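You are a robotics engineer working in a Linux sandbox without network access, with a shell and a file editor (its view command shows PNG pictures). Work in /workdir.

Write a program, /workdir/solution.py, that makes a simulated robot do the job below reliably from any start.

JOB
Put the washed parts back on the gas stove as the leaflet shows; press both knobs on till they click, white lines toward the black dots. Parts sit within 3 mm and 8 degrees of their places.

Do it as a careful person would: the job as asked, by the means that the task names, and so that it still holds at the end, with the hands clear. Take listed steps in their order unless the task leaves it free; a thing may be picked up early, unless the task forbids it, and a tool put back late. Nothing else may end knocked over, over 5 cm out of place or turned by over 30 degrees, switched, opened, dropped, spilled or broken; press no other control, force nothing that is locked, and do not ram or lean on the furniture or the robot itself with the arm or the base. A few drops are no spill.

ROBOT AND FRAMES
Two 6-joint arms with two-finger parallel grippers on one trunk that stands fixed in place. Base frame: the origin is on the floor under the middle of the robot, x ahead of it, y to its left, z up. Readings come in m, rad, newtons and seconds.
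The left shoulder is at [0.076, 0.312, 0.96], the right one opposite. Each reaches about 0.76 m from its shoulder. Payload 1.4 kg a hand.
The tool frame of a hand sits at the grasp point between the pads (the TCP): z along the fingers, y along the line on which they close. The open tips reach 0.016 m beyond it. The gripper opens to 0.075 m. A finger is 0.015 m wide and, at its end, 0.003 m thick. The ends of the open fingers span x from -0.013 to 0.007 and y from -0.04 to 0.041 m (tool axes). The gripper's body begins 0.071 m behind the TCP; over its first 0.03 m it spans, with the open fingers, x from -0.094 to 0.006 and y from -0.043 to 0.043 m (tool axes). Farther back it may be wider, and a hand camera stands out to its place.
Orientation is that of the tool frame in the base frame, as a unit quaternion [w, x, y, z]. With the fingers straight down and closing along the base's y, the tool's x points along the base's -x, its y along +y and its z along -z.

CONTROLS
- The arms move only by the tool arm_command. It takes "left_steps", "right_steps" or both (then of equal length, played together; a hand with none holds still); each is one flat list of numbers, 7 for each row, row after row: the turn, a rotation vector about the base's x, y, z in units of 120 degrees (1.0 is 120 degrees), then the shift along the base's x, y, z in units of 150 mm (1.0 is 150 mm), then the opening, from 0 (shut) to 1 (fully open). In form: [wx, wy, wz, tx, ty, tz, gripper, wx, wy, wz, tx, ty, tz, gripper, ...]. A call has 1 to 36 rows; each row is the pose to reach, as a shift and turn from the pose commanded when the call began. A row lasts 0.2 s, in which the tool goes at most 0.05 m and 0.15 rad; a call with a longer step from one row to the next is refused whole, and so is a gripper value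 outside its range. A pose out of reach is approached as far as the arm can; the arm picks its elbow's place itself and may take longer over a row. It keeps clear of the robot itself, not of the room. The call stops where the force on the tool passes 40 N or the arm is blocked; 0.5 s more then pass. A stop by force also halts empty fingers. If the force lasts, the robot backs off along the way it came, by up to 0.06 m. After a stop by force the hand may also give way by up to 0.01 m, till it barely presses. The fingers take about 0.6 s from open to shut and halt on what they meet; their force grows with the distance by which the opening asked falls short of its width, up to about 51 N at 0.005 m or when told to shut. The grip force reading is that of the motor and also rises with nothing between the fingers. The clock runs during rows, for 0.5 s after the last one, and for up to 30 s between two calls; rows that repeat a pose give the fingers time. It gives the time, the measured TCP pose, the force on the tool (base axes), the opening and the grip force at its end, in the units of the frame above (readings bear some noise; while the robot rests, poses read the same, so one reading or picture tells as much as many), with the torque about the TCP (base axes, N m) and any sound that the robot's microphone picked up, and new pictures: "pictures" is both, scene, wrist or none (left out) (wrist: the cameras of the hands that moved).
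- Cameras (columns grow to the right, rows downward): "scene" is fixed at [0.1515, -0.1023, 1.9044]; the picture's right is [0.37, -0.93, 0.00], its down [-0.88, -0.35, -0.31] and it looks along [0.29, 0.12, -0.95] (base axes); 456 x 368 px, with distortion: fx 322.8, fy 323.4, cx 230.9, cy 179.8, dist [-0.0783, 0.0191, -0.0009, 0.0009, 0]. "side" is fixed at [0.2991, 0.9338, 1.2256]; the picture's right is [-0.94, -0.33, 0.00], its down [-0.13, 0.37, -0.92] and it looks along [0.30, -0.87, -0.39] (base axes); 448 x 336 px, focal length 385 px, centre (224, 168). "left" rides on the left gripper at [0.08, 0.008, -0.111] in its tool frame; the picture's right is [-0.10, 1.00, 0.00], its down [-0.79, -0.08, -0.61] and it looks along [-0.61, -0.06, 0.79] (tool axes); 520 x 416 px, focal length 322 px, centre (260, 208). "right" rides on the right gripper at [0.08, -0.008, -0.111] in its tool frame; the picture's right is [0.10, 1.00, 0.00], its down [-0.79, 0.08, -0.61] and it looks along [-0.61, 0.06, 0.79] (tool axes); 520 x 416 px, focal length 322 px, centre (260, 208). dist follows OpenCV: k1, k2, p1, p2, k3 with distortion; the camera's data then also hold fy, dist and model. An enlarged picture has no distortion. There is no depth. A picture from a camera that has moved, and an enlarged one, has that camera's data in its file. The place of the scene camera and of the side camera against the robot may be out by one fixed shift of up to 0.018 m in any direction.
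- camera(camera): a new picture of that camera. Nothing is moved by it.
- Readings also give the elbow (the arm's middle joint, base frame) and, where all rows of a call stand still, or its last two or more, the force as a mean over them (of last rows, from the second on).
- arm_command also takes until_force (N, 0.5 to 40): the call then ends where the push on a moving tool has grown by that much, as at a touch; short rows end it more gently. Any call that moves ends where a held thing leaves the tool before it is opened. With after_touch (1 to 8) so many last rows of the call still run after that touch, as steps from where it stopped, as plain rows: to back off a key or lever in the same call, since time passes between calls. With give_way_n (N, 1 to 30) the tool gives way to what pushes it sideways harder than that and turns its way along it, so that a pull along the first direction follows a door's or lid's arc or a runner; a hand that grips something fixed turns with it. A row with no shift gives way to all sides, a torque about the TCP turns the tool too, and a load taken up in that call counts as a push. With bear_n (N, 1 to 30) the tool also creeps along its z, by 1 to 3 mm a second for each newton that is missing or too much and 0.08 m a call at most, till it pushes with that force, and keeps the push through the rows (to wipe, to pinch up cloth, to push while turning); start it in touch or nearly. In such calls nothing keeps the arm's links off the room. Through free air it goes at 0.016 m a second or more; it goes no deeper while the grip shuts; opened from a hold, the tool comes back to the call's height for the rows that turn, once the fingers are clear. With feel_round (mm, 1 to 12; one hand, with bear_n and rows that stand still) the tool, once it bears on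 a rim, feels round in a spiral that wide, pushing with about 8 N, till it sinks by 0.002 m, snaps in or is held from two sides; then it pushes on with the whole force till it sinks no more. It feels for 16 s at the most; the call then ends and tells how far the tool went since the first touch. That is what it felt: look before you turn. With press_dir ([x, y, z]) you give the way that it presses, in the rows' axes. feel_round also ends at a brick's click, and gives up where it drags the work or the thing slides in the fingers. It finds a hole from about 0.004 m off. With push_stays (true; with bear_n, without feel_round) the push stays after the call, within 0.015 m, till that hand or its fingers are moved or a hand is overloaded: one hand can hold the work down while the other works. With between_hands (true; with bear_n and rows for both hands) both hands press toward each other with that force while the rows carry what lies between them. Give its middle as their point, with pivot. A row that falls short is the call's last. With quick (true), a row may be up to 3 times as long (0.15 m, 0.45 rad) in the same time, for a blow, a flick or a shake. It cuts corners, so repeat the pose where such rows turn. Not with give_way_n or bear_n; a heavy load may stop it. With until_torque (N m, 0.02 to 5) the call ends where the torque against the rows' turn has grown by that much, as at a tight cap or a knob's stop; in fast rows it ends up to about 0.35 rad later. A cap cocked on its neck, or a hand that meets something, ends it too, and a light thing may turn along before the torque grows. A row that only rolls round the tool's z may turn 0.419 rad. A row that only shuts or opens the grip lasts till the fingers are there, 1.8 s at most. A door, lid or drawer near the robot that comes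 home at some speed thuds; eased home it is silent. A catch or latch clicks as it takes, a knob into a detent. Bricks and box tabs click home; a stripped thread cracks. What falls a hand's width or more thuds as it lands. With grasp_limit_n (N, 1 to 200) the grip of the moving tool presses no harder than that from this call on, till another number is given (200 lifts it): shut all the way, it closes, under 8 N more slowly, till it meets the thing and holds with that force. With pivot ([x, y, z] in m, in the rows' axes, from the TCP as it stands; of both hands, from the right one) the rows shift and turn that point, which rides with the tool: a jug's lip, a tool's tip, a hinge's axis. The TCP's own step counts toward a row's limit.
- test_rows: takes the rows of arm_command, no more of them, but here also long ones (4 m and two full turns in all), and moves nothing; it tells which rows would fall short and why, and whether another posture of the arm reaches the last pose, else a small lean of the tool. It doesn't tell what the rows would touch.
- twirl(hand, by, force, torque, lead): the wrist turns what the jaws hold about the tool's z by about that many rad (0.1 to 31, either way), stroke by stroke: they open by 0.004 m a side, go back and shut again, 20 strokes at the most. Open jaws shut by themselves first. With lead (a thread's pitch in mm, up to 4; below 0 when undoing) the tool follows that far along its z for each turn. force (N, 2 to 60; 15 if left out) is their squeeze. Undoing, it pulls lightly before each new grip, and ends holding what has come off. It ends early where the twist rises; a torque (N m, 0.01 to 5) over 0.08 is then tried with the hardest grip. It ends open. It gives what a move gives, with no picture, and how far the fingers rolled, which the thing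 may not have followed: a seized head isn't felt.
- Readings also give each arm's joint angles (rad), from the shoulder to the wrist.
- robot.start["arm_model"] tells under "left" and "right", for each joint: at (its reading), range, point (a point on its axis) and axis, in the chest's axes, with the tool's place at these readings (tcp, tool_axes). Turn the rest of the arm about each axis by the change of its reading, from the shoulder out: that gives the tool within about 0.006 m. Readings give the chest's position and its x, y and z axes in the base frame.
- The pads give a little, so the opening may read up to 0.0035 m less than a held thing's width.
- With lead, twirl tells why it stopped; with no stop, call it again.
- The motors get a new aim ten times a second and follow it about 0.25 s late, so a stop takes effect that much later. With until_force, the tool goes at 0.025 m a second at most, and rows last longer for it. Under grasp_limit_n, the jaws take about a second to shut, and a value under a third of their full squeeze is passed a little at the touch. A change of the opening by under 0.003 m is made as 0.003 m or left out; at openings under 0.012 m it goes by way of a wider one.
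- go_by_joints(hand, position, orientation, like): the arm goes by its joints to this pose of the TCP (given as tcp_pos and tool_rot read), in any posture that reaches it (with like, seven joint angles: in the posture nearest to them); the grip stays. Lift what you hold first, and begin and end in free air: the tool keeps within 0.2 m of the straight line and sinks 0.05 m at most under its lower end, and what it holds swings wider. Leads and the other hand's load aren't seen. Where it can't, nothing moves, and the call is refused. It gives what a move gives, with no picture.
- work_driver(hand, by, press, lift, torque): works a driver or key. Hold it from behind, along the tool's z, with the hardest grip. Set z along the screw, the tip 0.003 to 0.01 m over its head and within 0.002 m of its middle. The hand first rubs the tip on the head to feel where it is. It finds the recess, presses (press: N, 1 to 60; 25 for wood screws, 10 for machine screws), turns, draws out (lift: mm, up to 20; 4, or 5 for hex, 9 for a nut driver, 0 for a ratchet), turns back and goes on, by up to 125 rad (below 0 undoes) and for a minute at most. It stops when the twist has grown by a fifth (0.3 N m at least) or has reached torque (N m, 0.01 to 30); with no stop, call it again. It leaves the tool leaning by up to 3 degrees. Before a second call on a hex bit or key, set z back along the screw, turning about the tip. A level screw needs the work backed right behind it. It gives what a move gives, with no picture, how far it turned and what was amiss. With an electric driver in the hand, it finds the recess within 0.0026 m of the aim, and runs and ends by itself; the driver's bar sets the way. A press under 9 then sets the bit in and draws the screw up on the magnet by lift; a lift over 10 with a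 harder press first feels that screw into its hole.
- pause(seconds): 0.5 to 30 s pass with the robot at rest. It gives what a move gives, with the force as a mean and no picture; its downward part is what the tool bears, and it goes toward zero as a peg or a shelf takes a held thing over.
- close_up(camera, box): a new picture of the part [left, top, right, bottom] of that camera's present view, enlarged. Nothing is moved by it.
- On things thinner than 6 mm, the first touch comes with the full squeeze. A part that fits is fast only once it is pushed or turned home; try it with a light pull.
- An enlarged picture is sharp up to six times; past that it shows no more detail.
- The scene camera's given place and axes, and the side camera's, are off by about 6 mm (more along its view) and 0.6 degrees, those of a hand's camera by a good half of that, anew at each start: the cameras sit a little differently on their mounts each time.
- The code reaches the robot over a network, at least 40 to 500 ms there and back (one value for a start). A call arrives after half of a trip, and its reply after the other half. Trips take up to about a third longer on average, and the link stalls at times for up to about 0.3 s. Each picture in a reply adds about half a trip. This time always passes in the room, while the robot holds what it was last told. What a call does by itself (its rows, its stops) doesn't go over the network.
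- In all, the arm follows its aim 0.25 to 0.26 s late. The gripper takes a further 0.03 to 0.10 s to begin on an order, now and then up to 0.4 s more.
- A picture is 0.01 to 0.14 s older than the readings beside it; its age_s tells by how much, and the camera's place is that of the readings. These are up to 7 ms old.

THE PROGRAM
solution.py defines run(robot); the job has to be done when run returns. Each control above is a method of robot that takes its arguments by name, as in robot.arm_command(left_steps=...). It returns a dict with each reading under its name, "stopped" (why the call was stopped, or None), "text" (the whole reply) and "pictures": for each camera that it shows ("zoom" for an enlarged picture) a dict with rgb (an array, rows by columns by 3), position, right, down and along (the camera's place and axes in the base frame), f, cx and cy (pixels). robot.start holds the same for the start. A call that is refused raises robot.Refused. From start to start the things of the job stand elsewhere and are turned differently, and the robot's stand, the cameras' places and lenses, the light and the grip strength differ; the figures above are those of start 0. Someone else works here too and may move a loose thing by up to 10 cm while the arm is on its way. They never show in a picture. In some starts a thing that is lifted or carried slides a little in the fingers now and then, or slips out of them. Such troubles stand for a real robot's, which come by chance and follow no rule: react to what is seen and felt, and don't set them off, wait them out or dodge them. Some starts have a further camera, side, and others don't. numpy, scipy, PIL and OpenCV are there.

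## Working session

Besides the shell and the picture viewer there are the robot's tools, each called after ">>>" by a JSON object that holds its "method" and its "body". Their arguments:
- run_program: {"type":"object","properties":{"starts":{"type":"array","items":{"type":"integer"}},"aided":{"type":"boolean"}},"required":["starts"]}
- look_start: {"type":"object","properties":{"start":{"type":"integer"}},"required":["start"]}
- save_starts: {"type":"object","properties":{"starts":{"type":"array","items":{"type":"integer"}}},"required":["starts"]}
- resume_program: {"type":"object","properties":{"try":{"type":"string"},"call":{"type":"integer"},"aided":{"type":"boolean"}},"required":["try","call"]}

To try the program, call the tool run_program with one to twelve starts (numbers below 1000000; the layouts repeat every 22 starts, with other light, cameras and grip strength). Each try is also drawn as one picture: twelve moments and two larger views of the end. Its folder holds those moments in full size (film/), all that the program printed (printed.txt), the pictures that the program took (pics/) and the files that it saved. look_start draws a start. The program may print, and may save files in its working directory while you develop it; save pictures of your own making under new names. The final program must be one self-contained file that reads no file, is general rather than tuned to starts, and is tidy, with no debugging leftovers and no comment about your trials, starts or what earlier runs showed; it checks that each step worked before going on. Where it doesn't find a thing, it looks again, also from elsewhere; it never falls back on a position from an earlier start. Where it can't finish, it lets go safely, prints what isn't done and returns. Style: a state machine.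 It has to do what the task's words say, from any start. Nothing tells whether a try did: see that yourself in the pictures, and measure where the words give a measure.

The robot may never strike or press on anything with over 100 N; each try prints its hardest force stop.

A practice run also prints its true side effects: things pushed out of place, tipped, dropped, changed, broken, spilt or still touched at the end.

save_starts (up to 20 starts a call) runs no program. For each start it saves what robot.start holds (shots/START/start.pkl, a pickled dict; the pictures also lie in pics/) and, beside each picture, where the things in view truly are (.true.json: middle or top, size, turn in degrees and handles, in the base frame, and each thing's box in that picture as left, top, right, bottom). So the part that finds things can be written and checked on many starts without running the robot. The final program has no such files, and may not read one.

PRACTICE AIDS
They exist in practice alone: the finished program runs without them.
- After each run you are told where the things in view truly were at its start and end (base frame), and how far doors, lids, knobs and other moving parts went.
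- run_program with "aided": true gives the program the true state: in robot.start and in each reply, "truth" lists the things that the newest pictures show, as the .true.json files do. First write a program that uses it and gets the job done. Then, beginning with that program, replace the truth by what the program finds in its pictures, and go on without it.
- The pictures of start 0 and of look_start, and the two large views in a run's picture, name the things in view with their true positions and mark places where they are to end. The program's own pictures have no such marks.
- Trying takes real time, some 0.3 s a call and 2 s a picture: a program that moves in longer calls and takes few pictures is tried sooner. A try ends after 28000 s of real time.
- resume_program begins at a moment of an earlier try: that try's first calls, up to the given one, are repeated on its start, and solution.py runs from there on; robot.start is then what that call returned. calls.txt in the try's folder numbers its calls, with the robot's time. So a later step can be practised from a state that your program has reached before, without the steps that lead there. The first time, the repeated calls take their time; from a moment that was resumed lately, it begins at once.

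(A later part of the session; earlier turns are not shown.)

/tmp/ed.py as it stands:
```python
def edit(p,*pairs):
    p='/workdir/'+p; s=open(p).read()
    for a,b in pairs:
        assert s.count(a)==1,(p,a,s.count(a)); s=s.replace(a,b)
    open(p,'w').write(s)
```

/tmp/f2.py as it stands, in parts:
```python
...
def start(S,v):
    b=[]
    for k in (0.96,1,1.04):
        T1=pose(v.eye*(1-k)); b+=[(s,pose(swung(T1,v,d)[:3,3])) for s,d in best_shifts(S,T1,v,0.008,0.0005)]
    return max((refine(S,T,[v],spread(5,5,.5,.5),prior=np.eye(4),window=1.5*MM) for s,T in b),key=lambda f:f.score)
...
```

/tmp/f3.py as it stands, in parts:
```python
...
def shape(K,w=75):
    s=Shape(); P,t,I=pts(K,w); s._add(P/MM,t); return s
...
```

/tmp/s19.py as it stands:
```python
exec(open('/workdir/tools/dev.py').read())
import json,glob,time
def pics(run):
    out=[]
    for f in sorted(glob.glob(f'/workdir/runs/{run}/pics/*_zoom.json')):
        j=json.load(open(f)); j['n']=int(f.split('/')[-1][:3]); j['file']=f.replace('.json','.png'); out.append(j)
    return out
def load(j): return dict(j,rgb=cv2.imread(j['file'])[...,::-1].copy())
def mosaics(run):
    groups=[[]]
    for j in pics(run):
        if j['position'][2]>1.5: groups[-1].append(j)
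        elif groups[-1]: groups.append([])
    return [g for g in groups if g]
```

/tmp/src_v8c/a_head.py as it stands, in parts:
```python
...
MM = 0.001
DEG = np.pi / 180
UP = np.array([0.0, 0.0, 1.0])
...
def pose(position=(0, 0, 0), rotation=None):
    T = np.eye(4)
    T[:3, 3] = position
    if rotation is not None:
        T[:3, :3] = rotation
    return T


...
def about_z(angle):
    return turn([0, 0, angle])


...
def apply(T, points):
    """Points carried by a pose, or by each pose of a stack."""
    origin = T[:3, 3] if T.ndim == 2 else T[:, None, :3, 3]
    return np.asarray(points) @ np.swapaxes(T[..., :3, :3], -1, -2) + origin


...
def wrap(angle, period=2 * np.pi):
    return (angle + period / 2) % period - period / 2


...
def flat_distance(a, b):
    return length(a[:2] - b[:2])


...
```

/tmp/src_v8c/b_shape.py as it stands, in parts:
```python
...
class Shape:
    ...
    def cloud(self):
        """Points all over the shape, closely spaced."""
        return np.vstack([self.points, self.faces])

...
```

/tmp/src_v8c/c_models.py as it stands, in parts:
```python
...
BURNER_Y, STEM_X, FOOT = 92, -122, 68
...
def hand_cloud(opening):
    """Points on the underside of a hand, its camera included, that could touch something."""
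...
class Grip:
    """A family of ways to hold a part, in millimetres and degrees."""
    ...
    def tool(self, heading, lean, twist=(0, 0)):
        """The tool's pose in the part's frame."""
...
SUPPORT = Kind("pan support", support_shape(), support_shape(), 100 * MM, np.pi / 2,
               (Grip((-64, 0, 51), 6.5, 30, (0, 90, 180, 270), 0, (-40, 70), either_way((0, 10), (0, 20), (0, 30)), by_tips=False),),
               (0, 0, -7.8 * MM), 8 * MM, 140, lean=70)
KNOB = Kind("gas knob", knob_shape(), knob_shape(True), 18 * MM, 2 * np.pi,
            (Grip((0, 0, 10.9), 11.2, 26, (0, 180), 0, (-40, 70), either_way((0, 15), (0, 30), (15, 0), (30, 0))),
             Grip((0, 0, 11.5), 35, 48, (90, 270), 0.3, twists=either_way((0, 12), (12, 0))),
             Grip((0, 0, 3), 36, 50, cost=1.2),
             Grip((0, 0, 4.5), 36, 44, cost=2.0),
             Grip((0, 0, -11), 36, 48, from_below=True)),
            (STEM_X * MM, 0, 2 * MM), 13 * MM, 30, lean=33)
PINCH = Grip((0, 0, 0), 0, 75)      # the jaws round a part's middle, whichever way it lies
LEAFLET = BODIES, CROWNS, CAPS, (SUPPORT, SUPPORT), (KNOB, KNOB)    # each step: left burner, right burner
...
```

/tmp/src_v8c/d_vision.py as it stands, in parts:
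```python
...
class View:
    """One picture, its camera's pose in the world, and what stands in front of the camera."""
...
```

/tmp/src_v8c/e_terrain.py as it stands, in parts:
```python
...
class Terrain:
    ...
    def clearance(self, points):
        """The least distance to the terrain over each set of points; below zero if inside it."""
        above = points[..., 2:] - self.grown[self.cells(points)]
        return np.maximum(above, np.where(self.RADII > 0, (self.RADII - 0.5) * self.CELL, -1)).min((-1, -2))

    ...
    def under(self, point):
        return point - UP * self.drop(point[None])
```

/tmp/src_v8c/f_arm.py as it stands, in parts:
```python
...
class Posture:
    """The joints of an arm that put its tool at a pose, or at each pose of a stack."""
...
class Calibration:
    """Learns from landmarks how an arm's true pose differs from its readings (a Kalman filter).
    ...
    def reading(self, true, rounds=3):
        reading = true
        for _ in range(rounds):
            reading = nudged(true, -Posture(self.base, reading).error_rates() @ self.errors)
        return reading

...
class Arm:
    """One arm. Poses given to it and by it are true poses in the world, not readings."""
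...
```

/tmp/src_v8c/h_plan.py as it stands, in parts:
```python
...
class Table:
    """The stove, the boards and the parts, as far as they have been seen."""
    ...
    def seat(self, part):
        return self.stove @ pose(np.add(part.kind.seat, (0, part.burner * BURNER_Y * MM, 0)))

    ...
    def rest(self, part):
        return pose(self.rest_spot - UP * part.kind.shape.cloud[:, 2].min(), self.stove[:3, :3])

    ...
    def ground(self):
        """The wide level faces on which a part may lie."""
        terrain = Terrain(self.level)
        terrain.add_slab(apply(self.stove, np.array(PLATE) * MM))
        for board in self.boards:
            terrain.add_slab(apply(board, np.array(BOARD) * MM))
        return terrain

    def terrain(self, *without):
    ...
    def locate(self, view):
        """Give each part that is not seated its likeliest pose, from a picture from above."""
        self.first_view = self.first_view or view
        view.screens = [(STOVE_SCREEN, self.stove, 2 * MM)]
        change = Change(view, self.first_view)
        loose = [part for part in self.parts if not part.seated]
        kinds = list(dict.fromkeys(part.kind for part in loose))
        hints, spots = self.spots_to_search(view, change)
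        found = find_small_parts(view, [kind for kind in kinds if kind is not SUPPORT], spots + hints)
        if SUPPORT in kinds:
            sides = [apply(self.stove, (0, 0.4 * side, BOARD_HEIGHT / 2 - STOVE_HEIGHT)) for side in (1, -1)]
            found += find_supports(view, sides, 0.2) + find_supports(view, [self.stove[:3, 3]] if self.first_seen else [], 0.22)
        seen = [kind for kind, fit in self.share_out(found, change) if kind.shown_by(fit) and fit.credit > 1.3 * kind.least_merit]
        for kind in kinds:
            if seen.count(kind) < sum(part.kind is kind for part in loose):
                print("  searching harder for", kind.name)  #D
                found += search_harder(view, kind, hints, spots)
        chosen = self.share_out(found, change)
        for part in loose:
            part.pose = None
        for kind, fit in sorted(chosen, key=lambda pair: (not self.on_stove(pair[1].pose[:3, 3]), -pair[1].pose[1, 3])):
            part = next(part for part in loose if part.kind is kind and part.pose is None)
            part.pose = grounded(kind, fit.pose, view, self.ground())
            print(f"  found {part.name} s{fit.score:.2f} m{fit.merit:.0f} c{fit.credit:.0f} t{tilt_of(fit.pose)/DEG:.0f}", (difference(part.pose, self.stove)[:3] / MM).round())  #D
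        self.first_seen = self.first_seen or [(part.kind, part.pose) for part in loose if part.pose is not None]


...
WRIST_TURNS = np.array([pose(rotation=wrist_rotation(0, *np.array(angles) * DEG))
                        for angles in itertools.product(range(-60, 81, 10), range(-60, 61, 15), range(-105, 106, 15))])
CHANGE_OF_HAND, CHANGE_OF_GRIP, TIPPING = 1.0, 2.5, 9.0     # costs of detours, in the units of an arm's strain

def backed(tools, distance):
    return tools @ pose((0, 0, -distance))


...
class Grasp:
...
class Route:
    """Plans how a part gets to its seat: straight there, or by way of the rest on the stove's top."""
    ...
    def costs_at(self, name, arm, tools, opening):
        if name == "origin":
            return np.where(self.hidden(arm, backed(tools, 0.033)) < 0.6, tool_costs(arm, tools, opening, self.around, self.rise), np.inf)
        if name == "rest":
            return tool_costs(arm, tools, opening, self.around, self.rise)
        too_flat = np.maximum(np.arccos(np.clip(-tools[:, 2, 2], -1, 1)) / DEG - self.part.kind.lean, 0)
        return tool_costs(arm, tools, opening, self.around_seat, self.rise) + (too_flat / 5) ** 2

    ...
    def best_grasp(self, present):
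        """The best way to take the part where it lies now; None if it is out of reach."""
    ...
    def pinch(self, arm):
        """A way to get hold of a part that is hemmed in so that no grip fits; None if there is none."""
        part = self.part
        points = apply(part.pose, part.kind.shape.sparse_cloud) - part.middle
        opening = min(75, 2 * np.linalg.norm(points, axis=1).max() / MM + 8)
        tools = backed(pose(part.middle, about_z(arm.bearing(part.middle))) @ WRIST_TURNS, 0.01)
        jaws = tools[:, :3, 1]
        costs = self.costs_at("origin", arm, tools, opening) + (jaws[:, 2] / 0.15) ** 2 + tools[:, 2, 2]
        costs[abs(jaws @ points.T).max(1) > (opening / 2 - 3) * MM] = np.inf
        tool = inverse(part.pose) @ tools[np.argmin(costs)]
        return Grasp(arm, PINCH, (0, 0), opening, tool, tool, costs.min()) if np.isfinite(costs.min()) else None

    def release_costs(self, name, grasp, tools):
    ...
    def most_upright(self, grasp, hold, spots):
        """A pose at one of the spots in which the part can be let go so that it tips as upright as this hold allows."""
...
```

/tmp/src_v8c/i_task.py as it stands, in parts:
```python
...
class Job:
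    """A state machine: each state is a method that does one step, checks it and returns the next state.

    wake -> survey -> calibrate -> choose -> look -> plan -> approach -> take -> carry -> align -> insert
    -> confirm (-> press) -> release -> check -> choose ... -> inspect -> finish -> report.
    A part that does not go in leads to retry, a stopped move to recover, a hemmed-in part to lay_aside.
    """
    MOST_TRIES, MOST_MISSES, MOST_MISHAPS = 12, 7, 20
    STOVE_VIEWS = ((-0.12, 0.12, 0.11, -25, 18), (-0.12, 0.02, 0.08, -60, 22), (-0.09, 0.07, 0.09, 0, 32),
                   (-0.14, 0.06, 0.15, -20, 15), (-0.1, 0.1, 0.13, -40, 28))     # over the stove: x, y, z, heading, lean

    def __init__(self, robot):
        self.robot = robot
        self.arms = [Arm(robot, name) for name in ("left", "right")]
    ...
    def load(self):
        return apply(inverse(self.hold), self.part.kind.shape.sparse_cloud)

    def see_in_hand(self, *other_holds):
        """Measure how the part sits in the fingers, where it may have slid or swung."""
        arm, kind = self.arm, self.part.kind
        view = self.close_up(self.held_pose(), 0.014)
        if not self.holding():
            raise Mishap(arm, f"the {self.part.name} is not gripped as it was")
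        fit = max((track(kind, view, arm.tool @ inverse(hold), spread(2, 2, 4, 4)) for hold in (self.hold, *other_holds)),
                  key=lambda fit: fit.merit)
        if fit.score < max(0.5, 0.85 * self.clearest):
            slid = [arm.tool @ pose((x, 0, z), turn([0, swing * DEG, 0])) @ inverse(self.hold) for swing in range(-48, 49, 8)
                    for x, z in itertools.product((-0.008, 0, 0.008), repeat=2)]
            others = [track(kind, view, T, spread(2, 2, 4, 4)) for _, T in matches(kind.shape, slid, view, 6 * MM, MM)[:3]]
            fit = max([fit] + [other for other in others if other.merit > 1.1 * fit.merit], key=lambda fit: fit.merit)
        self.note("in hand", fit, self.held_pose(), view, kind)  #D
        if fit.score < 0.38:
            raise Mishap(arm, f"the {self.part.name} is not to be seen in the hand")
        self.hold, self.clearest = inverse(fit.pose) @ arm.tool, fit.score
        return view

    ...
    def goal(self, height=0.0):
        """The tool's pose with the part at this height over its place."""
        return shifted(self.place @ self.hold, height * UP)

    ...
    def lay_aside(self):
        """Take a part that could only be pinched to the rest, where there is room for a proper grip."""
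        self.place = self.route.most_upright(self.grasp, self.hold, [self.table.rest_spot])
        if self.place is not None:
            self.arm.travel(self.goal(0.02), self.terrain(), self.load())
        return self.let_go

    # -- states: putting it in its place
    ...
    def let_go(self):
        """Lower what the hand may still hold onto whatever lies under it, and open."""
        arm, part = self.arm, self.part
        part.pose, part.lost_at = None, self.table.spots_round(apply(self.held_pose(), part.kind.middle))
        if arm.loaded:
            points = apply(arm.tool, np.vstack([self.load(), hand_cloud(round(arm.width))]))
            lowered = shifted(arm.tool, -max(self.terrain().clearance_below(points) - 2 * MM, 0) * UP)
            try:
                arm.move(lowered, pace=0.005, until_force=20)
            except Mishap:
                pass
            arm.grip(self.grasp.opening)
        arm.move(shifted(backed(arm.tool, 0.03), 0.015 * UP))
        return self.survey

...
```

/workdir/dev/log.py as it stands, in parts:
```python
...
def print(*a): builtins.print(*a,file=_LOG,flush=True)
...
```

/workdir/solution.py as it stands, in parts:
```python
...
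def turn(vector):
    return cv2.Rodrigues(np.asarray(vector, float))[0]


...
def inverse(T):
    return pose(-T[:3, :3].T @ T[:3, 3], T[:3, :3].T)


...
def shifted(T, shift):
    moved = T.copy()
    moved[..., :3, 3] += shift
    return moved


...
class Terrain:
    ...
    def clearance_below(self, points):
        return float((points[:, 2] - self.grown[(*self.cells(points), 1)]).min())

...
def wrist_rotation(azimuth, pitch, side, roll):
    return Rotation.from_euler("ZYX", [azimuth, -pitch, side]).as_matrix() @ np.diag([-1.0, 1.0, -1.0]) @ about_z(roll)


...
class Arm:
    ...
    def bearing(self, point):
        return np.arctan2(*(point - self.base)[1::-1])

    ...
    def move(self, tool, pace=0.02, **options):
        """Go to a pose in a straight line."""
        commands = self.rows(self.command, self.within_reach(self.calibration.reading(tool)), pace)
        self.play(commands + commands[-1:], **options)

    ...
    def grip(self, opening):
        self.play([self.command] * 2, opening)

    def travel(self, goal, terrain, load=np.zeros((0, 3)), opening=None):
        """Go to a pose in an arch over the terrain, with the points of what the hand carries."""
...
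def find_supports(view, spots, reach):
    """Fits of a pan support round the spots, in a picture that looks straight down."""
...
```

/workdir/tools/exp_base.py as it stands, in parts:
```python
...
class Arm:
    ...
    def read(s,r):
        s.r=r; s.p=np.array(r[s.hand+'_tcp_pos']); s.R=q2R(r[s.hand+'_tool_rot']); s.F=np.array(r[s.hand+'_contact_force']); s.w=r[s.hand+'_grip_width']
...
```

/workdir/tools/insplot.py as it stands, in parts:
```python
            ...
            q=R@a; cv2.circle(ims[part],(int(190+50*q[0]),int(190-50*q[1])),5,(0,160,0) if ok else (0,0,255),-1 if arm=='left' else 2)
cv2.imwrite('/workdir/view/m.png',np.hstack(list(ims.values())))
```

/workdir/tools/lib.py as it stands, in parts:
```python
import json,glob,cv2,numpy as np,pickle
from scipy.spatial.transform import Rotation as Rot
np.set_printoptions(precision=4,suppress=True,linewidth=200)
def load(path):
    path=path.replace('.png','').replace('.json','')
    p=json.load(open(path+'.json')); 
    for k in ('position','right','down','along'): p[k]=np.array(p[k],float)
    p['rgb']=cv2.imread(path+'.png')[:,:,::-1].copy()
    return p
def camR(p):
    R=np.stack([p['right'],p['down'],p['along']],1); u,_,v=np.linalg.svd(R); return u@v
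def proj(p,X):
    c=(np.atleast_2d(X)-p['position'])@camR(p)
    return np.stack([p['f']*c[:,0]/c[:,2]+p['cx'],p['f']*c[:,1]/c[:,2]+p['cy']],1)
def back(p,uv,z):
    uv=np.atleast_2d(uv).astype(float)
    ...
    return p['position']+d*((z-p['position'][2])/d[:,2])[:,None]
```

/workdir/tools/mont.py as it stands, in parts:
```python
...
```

```bash
cd /workdir; rm -f view/m.png; sed -n '470,684p' runs/031_start115/calls.txt | awk '{printf "%s:%s:%s ", $1,int($2),substr($4,1,2)}'; echo; cat > /tmp/s27.py <<'E'
exec(open('/tmp/s19.py').read())
run='031_start115'; print([g[0]['n'] for g in mosaics(run)]); out=[]
for j in pics(run):
    pos=np.array(j['position'])
    if j['n']<520 or pos[2]>1.5: continue
    im=cv2.imread(j['file']); h,w=im.shape[:2]
    ray=np.array(j['along'])+np.array(j['right'])*(w/2-j['cx'])/j['f']+np.array(j['down'])*(h/2-j['cy'])/j['f']; hit=pos+ray*(0.755-pos[2])/ray[2]
    im=cv2.resize(im,(312,250)); cv2.putText(im,f"{j['n']} {hit[0]:.3f} {hit[1]:.3f}",(4,16),0,0.55,(0,255,0),1); out.append(im)
out=out[-25:]
while len(out)%5: out.append(out[0]*0)
cv2.imwrite('/workdir/view/m.png',np.vstack([np.hstack(out[i:i+5]) for i in range(0,len(out),5)]))
E
python /tmp/s27.py
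```

```text
470:783:cl 471:783:ca 472:790:ar 473:796:ar 474:798:pa 475:798:cl 476:818:ar 477:818:cl 478:819:cl 479:819:cl 480:819:cl 481:819:cl 482:820:cl 483:820:cl 484:820:cl 485:820:cl 486:821:cl 487:821:cl 488:843:ar 489:845:pa 490:845:cl 491:857:ar 492:857:cl 493:857:cl 494:857:cl 495:858:cl 496:858:cl 497:858:cl 498:858:cl 499:859:cl 500:859:cl 501:859:cl 502:860:cl 503:881:ar 504:883:pa 505:883:cl 506:894:ar 507:894:cl 508:894:cl 509:895:cl 510:895:cl 511:895:cl 512:895:cl 513:896:cl 514:896:cl 515:896:cl 516:896:cl 517:897:cl 518:931:ar 519:933:pa 520:933:ca 521:936:ar 522:938:pa 523:938:ca 524:942:ar 525:944:pa 526:944:ca 527:948:ar 528:950:pa 529:951:cl 530:962:ar 531:962:cl 532:962:cl 533:963:cl 534:963:cl 535:963:cl 536:963:cl 537:964:cl 538:964:cl 539:964:cl 540:964:cl 541:965:cl 542:999:ar 543:1001:pa 544:1001:ca 545:1004:ar 546:1006:pa 547:1006:ca 548:1010:ar 549:1012:pa 550:1012:ca 551:1017:ar 552:1019:pa 553:1019:cl 554:1031:ar 555:1031:cl 556:1031:cl 557:1032:cl 558:1032:cl 559:1032:cl 560:1032:cl 561:1033:cl 562:1033:cl 563:1033:cl 564:1033:cl 565:1034:cl 566:1068:ar 567:1070:pa 568:1070:ca 569:1073:ar 570:1075:pa 571:1075:ca 572:1079:ar 573:1081:pa 574:1081:ca 575:1085:ar 576:1087:pa 577:1087:cl 578:1107:ar 579:1107:cl 580:1107:cl 581:1108:cl 582:1108:cl 583:1108:cl 584:1108:cl 585:1109:cl 586:1109:cl 587:1109:cl 588:1109:cl 589:1110:cl 590:1146:ar 591:1147:ar 592:1149:pa 593:1150:cl 594:1170:ar 595:1172:ar 596:1172:cl 597:1172:cl 598:1173:cl 599:1173:cl 600:1173:cl 601:1173:cl 602:1174:cl 603:1174:cl 604:1174:cl 605:1174:cl 606:1175:cl 607:1209:ar 608:1211:pa 609:1211:cl 610:1228:ar 611:1228:cl 612:1228:cl 613:1228:cl 614:1229:cl 615:1229:cl 616:1229:cl 617:1229:cl 618:1230:cl 619:1230:cl 620:1230:cl 621:1230:cl 622:1264:ar 623:1266:ar 624:1268:pa 625:1268:cl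 626:1268:ca 627:1291:ar 628:1293:ar 629:1293:cl 630:1293:cl 631:1293:cl 632:1294:cl 633:1294:cl 634:1294:cl 635:1294:cl 636:1295:cl 637:1295:cl 638:1295:cl 639:1295:cl 640:1330:ar 641:1332:pa 642:1332:cl 643:1348:ar 644:1348:cl 645:1349:cl 646:1349:cl 647:1349:cl 648:1349:cl 649:1350:cl 650:1350:cl 651:1350:cl 652:1350:cl 653:1351:cl 654:1351:cl 655:1386:ar 656:1388:pa 657:1388:cl 658:1405:ar 659:1405:cl 660:1406:cl 661:1406:cl 662:1406:cl 663:1406:cl 664:1407:cl 665:1407:cl 666:1407:cl 667:1407:cl 668:1408:cl 669:1408:cl 670:1444:ar 671:1446:pa 672:1446:cl 673:1465:ar 674:1465:cl 675:1466:cl 676:1466:cl 677:1466:cl 678:1466:cl 679:1467:cl 680:1467:cl 681:1467:cl 682:1467:cl 683:1468:cl 684:1468:cl 
[6, 265, 523, 539, 555, 580, 605, 630, 648, 664, 683, 698, 714, 730]
```

View /workdir/view/m.png

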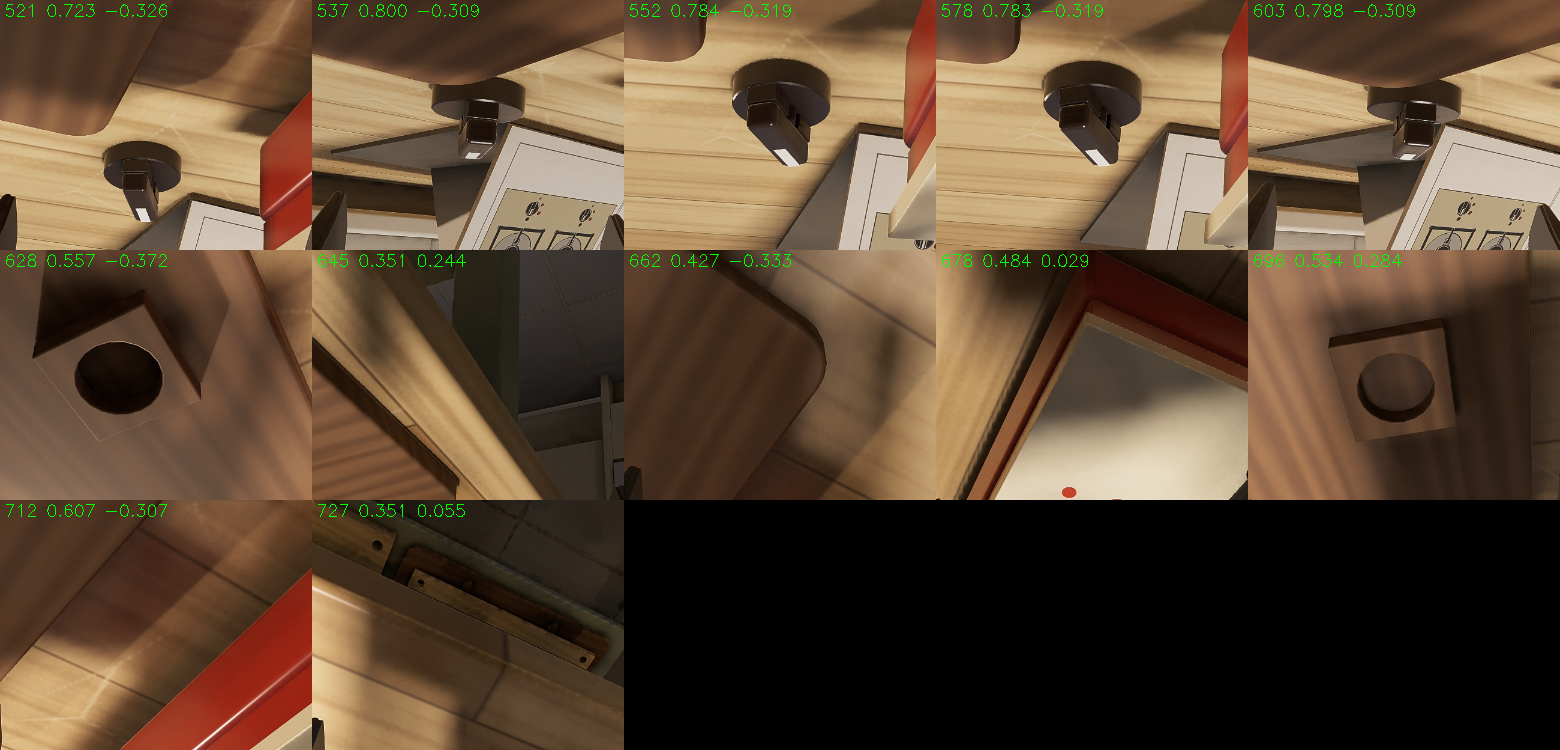

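```bash
cd /workdir && cat > /tmp/s28.py <<'E'
exec(open('/workdir/tools/dev.py').read())
def setup(kind=KNOB,at=(0.769,-0.322),yaw=24,k=9):
    arms=[]
    for name,sign in (('left',1),('right',-1)):
        a=Arm.__new__(Arm); a.name=name; a.sign=sign; a.base=np.array([0.06,0.3*sign,0.96]); a.calibration=Calibration(a.base); a.lens=View.__new__(View); a.lens.camera=pose((0.08,0.008*sign,-0.111)); arms.append(a)
    tb=Table(pose((0.621,-0.1,0.8095)),[pose((0.57,0.231,0.752),about_z(3*DEG)),pose((0.568,-0.439,0.752),about_z(-5*DEG))])
    for p in tb.parts[:k]: p.pose=tb.seat(p); p.seated=True
    p=tb.parts[k]; g=tb.ground().under(np.array([*at,0.75])); p.pose=pose(g-UP*p.kind.shape.cloud[:,2].min(),about_z(yaw*DEG))
    return tb,arms,p
E
cat > /tmp/s29.py <<'E'
exec(open('/tmp/s28.py').read())
tb,arms,p=setup(); r=Route(tb,arms,p); print(r.best_grasp(None),r.pinch(arms[1]))
for x in (0.72,0.73,0.74,0.75,0.76):
    tb2,_,p2=setup(at=(x,-0.322)); r2=Route(tb2,arms,p2); g=r2.best_grasp(None); print(x,g and (KNOB.grips.index(g.grip),g.twist,round(g.cost,1)),r2.pinch(arms[1]) is not None)
arm=arms[1]; res=[]
for sx,sz,roll,skew in itertools.product((0,-6,-11),(11,14,17),(-45,-30,-15,0,15,30,45),(-30,-15,0,15,30)):
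    g=Grip((sx,0,sz),11.2,26); leans=np.arange(35,76,5); tools=np.array([p.pose@g.tool(0,l,(roll,skew)) for l in leans])
    op=26+0.5*np.hypot(roll,skew); st=Posture(arm.base,arm.calibration.reading(tools,1)).stretch
    room=np.min([r.around.clearance(apply(backed(tools,b),hand_cloud(round(op)))) for b in (0,0.012,0.03)],0)
    for l,s,ro,c in zip(leans,st,room,r.costs_at('origin',arm,tools,op)):
        if ro>-1.5*MM: res.append((round(s,4),sx,sz,roll,skew,l,round(ro/MM,1),round(c,1)))
for x in sorted(res)[:25]: print(*x)
E
python /tmp/s29.py; python - <<'E'
import pickle,glob
s=pickle.load(open(glob.glob('/workdir/shots/*/start.pkl')[0],'rb'))
for j in s['arm_model']['right']['joints'] if 'joints' in s['arm_model']['right'] else []: print(j['range'])
print(s['arm_model']['right'].keys())
E
```

```text
None None
0.72 (0, (0, 0), np.float64(4.4)) False
0.73 (0, (0, 0), np.float64(4.9)) False
0.74 None False
0.75 None False
0.76 None False
0.519 -11 17 0 -15 50 -0.1 inf
0.5212 -11 17 30 -30 55 1.0 inf
0.5213 -11 14 30 -30 55 -1.1 inf
0.5254 -11 11 -15 15 50 1.0 inf
0.5254 -11 14 -15 15 50 1.0 inf
0.5254 -11 17 -15 15 50 3.0 inf
0.5254 -6 14 30 -30 55 1.0 inf
0.5254 -6 17 30 -30 55 1.0 inf
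0.5275 -11 14 15 -30 50 -1.2 inf
0.5275 -11 17 15 -30 50 1.8 inf
0.5297 -6 14 -15 15 50 1.0 inf
0.5297 -6 17 -15 15 50 4.0 inf
0.5318 -6 14 15 -30 50 -1.2 inf
0.5319 -6 17 15 -30 50 1.0 inf
0.5325 -11 11 0 0 50 3.5 inf
0.5325 -11 14 0 0 50 6.5 inf
0.5325 -11 17 0 0 50 9.5 inf
0.5348 0 11 -15 15 50 3.0 inf
0.5348 0 14 -15 15 50 3.0 inf
0.5349 0 17 -15 15 50 3.8 inf
0.5368 -6 11 0 0 50 3.5 inf
0.5368 -6 14 0 0 50 6.5 inf
0.5368 -6 17 0 0 50 9.5 inf
0.5372 -11 11 0 -15 45 -0.9 inf
0.5372 -11 14 0 -15 45 1.0 inf
dict_keys(['at', 'range', 'point', 'axis', 'slides', 'tcp', 'tool_axes'])
```

```bash
cd /workdir && cat > /tmp/s30.py <<'E'
exec(open('/workdir/tools/dev.py').read())
n=0
for d in sorted(glob.glob('runs/01[5-7]_start*')+glob.glob('runs/02[0345]_start*')):
    try: sn=[pickle.loads(s) for s in pickle.load(open(d+'/log.pkl','rb'))['snaps']]
    except Exception as e: continue
    sn=[s for s in sn if s['table']]; n+=1
    if not sn: continue
    first=sn[0]['table']['parts']; done=set(); off=np.array([0.621,0,0.8095])-sn[0]['table']['stove'][:3,3]; off[1]=-wrap(sn[0]['table']['stove'][1,3],0.05)
    for s in sn:
        k=s['part']
        if s['state']!='take' or k in done: continue
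        done.add(k); T=s['table']['parts'][k]['pose']; c=[first[j]['pose'] for j in ((k,) if k<6 else (k//2*2,k//2*2+1)) if first[j]['pose'] is not None]
        if not c: continue
        a=min(c,key=lambda a:flat_distance(a[:3,3],T[:3,3])); dist=flat_distance(a[:3,3],T[:3,3])
        if 0.025<dist<0.12:
            p=T[:3,3]+off; print(d[5:],k,(a[:2,3]+off[:2]).round(2),p[:2].round(2),round(dist*1000),'r %.3f'%np.hypot(p[0]-0.06,abs(p[1])-0.3))
print(n)
E
cat > /tmp/s31.py <<'E'
exec(open('/tmp/s28.py').read())
for k,yaws in ((7,(0,22,45)),(9,(0,45,90)),(5,(0,)),(3,(0,))):
    for yaw in yaws:
        lo,hi=0.66,0.9
        for _ in range(5):
            x=(lo+hi)/2; tb,arms,p=setup(at=(x,-0.45),yaw=yaw,k=k); r=Route(tb,arms[1:],p)
            lo,hi=(x,hi) if r.best_grasp(None) or k!=7 and r.pinch(arms[1]) else (lo,x)
        print(p.kind.name,yaw,'r %.3f'%np.hypot(lo-0.06,0.15),flush=True)
E
(python /tmp/s31.py > /tmp/h1.txt 2>&1 &); timeout 300 python /tmp/s30.py; sleep 15; cat /tmp/h1.txt
```

```text
015_start0 8 [0.56 0.3 ] [0.49 0.29] 67 r 0.435
015_start15 7 [ 0.7  -0.53] [ 0.77 -0.52] 68 r 0.739
015_start16 3 [0.42 0.1 ] [0.41 0.08] 29 r 0.412
015_start6 0 [0.56 0.47] [0.52 0.48] 46 r 0.492
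015_start8 4 [0.46 0.3 ] [0.47 0.24] 59 r 0.414
016_start22 0 [0.53 0.43] [0.55 0.42] 27 r 0.505
016_start29 3 [0.41 0.38] [0.41 0.42] 37 r 0.365
016_start32 6 [0.74 0.25] [0.8  0.19] 88 r 0.751
020_start40 8 [0.55 0.25] [0.63 0.21] 92 r 0.583
020_start41 0 [0.46 0.34] [0.43 0.33] 28 r 0.373
023_start51 7 [ 0.7  -0.46] [ 0.8  -0.49] 101 r 0.762
023_start52 6 [0.71 0.31] [0.74 0.36] 58 r 0.683
023_start54 6 [0.74 0.25] [0.78 0.17] 90 r 0.733
023_start58 8 [0.55 0.26] [0.62 0.21] 78 r 0.563
023_start60 6 [0.72 0.37] [0.79 0.32] 85 r 0.732
024_start13 5 [ 0.49 -0.48] [ 0.54 -0.48] 57 r 0.517
024_start2 6 [0.71 0.25] [0.78 0.26] 71 r 0.723
024_start3 8 [0.54 0.17] [0.55 0.2 ] 30 r 0.497
024_start6 6 [0.69 0.31] [0.76 0.27] 82 r 0.699
025_start0 4 [0.46 0.25] [0.45 0.33] 79 r 0.392
025_start19 4 [0.46 0.13] [0.47 0.19] 59 r 0.421
025_start19 8 [0.54 0.13] [0.57 0.12] 33 r 0.538
025_start5 8 [0.53 0.17] [0.55 0.22] 57 r 0.500
025_start9 4 [0.46 0.17] [0.44 0.23] 60 r 0.389
84
pan support 0 r 0.772
pan support 22 r 0.757
pan support 45 r 0.757
gas knob 0 r 0.684
gas knob 45 r 0.677
gas knob 90 r 0.684
small burner cap 0 r 0.677
small burner crown 0 r 0.677
```

```bash
cd /workdir; python - <<'E'
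exec(open('/tmp/ed.py').read())
edit('src/c_models.py',
("PINCH = Grip((0, 0, 0), 0, 75)      # the jaws round a part's middle, whichever way it lies",
 "PINCH = Grip((0, 0, 0), 0, 75)      # a makeshift hold, good only for getting a part to where a proper grip fits"))
edit('src/h_plan.py',
("""        \"\"\"A way to get hold of a part that is hemmed in so that no grip fits; None if there is none.\"\"\"
        part = self.part
        points = apply(part.pose, part.kind.shape.sparse_cloud) - part.middle
        opening = min(75, 2 * np.linalg.norm(points, axis=1).max() / MM + 8)
        tools = backed(pose(part.middle, about_z(arm.bearing(part.middle))) @ WRIST_TURNS, 0.01)
        jaws = tools[:, :3, 1]
        costs = self.costs_at("origin", arm, tools, opening) + (jaws[:, 2] / 0.15) ** 2 + tools[:, 2, 2]
        costs[abs(jaws @ points.T).max(1) > (opening / 2 - 3) * MM] = np.inf
        tool = inverse(part.pose) @ tools[np.argmin(costs)]
        return Grasp(arm, PINCH, (0, 0), opening, tool, tool, costs.min()) if np.isfinite(costs.min()) else None
""","""        \"\"\"A way to get hold of a part that is hemmed in or too far off for its grips; None if there is none.\"\"\"
        part = self.part
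        if part.kind is SUPPORT:
            tools, costs, opening = part.pose @ ROUND_BARS, 0, 20
        else:
            points = apply(part.pose, part.kind.shape.sparse_cloud) - part.middle
            opening = min(75, 2 * np.linalg.norm(points, axis=1).max() / MM + 8)
            tools = backed(pose(part.middle, about_z(arm.bearing(part.middle))) @ WRIST_TURNS, 0.01)
            jaws = tools[:, :3, 1]
            costs = (jaws[:, 2] / 0.15) ** 2 + tools[:, 2, 2]
            costs[abs(jaws @ points.T).max(1) > (opening / 2 - 3) * MM] = np.inf
        costs = costs + self.costs_at("origin", arm, tools, opening)
        tool = inverse(part.pose) @ tools[np.argmin(costs)]
        return Grasp(arm, PINCH, (0, 0), opening, tool, tool, costs.min()) if np.isfinite(costs.min()) else None

    def way_nearer(self, arm, points):
        \"\"\"A short shift toward the arm that leaves the points room.\"\"\"
        shifts = np.array([about_z(arm.bearing(self.origin) + swing * DEG) @ (-0.06, 0, 0.008) for swing in (0, 15, -15, 30, -30)])
        return shifts[np.argmax(np.minimum(self.around.clearance(points + shifts[:, None]), 5 * MM))]
"""),
("""CHANGE_OF_HAND, CHANGE_OF_GRIP""","""ROUND_BARS = np.array([     # the tips above and below a bar of a pan support's frame: a hand on its side reaches farthest
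    pose(rotation=about_z(heading * DEG)) @ pose(np.array([-FOOT, along, 18]) * MM, wrist_rotation(0, lean * DEG, 0, roll * DEG))
    @ pose(rotation=turn([0, skew * DEG, 0])) @ pose((3 * MM, 0, -8 * MM))
    for heading, along, lean, roll, skew in itertools.product(range(0, 360, 90), (-34, 34), range(50, 71, 5), (-90, 90), range(-30, 31, 10))])
CHANGE_OF_HAND, CHANGE_OF_GRIP"""),
("find_supports(view, sides, 0.2)","find_supports(view, sides, 0.24)"))
edit('src/i_task.py',
("""        \"\"\"Take a part that could only be pinched to the rest, where there is room for a proper grip.\"\"\"
        self.place = self.route.most_upright(self.grasp, self.hold, [self.table.rest_spot])
        if self.place is not None:
            self.arm.travel(self.goal(0.02), self.terrain(), self.load())
        return self.let_go
""","""        \"\"\"Get a part that could only be pinched to where a proper grip fits: a pan support nearer, any other to the rest.\"\"\"
        arm = self.arm
        if self.part.kind is SUPPORT:
            arm.move(shifted(arm.tool, self.route.way_nearer(arm, self.hand_and_load())), pace=0.008)
            return self.let_go
        self.place = self.route.most_upright(self.grasp, self.hold, [self.table.rest_spot])
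        if self.place is not None:
            arm.travel(self.goal(0.02), self.terrain(), self.load())
        return self.let_go
"""),
("""    def see_in_hand(self, *other_holds):""","""    def hand_and_load(self):
        return apply(self.arm.tool, np.vstack([hand_cloud(round(self.arm.width)), self.load()]))

    def see_in_hand(self, *other_holds):"""),
("""            points = apply(arm.tool, np.vstack([self.load(), hand_cloud(round(arm.width))]))
            lowered = shifted(arm.tool, -max(self.terrain().clearance_below(points) - 2 * MM, 0) * UP)
""","""            lowered = shifted(arm.tool, -max(self.terrain().clearance_below(self.hand_and_load()) - 2 * MM, 0) * UP)
"""),
("a hemmed-in part to lay_aside","one that no grip fits to lay_aside"),
("A part that does not go in leads to retry, a stopped move to recover, one","A stopped move leads to recover, a part that does not go in to retry, one"))
E
cat > /tmp/s32.py <<'E'
exec(open('/tmp/s28.py').read())
for y in (-0.45,-0.38):
  for yaw in (0,22,45,67):
    lo,hi=0.74,0.9; best=None
    for _ in range(5):
        x=(lo+hi)/2; tb,arms,p=setup(at=(x,y),yaw=yaw,k=7); r=Route(tb,arms[1:],p); g=r.pinch(arms[1])
        if g: best=(p.pose@g.tool,g.cost,r)
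        lo,hi=(x,hi) if g else (lo,x)
    if best: W=best[0]; P=Posture(arms[1].base,W); print(y,yaw,'r %.3f'%np.hypot(lo-0.06,y+0.3),'cost %.1f'%best[1],'z',W[:3,2].round(2),'y',W[:3,1].round(2),'roll',round(P.roll/DEG),'side',round(P.side/DEG),'room',(best[2].around.clearance(apply(W,hand_cloud(20)))/MM).round(1),flush=True)
    else: print(y,yaw,None)
E
python /tmp/s32.py
```

```text
-0.45 0 r 0.809 cost 2.8 z [ 0.87  0.   -0.5 ] y [-0.5   0.   -0.87] roll -94 side 6 room 0.6
-0.45 22 None
-0.45 45 None
-0.45 67 r 0.809 cost 3.3 z [ 0.8  -0.34 -0.5 ] y [ 0.46 -0.2   0.87] roll 95 side -8 room -0.3
-0.38 0 None
-0.38 22 r 0.804 cost 4.8 z [ 0.8   0.32 -0.5 ] y [-0.46 -0.19 -0.87] roll -107 side 27 room -1.5
-0.38 45 None
-0.38 67 None
```

```bash
cd /workdir; md5sum solution.py backup/v8c_clean.py; wc -l solution.py; ls
```

```text
74c71b99ae95bb135e2ed22f0fd09b62  solution.py
74c71b99ae95bb135e2ed22f0fd09b62  backup/v8c_clean.py
2159 solution.py
__pycache__
backup
build.sh
dev
pics
runs
shots
solution.py
src
start0
tools
view
```

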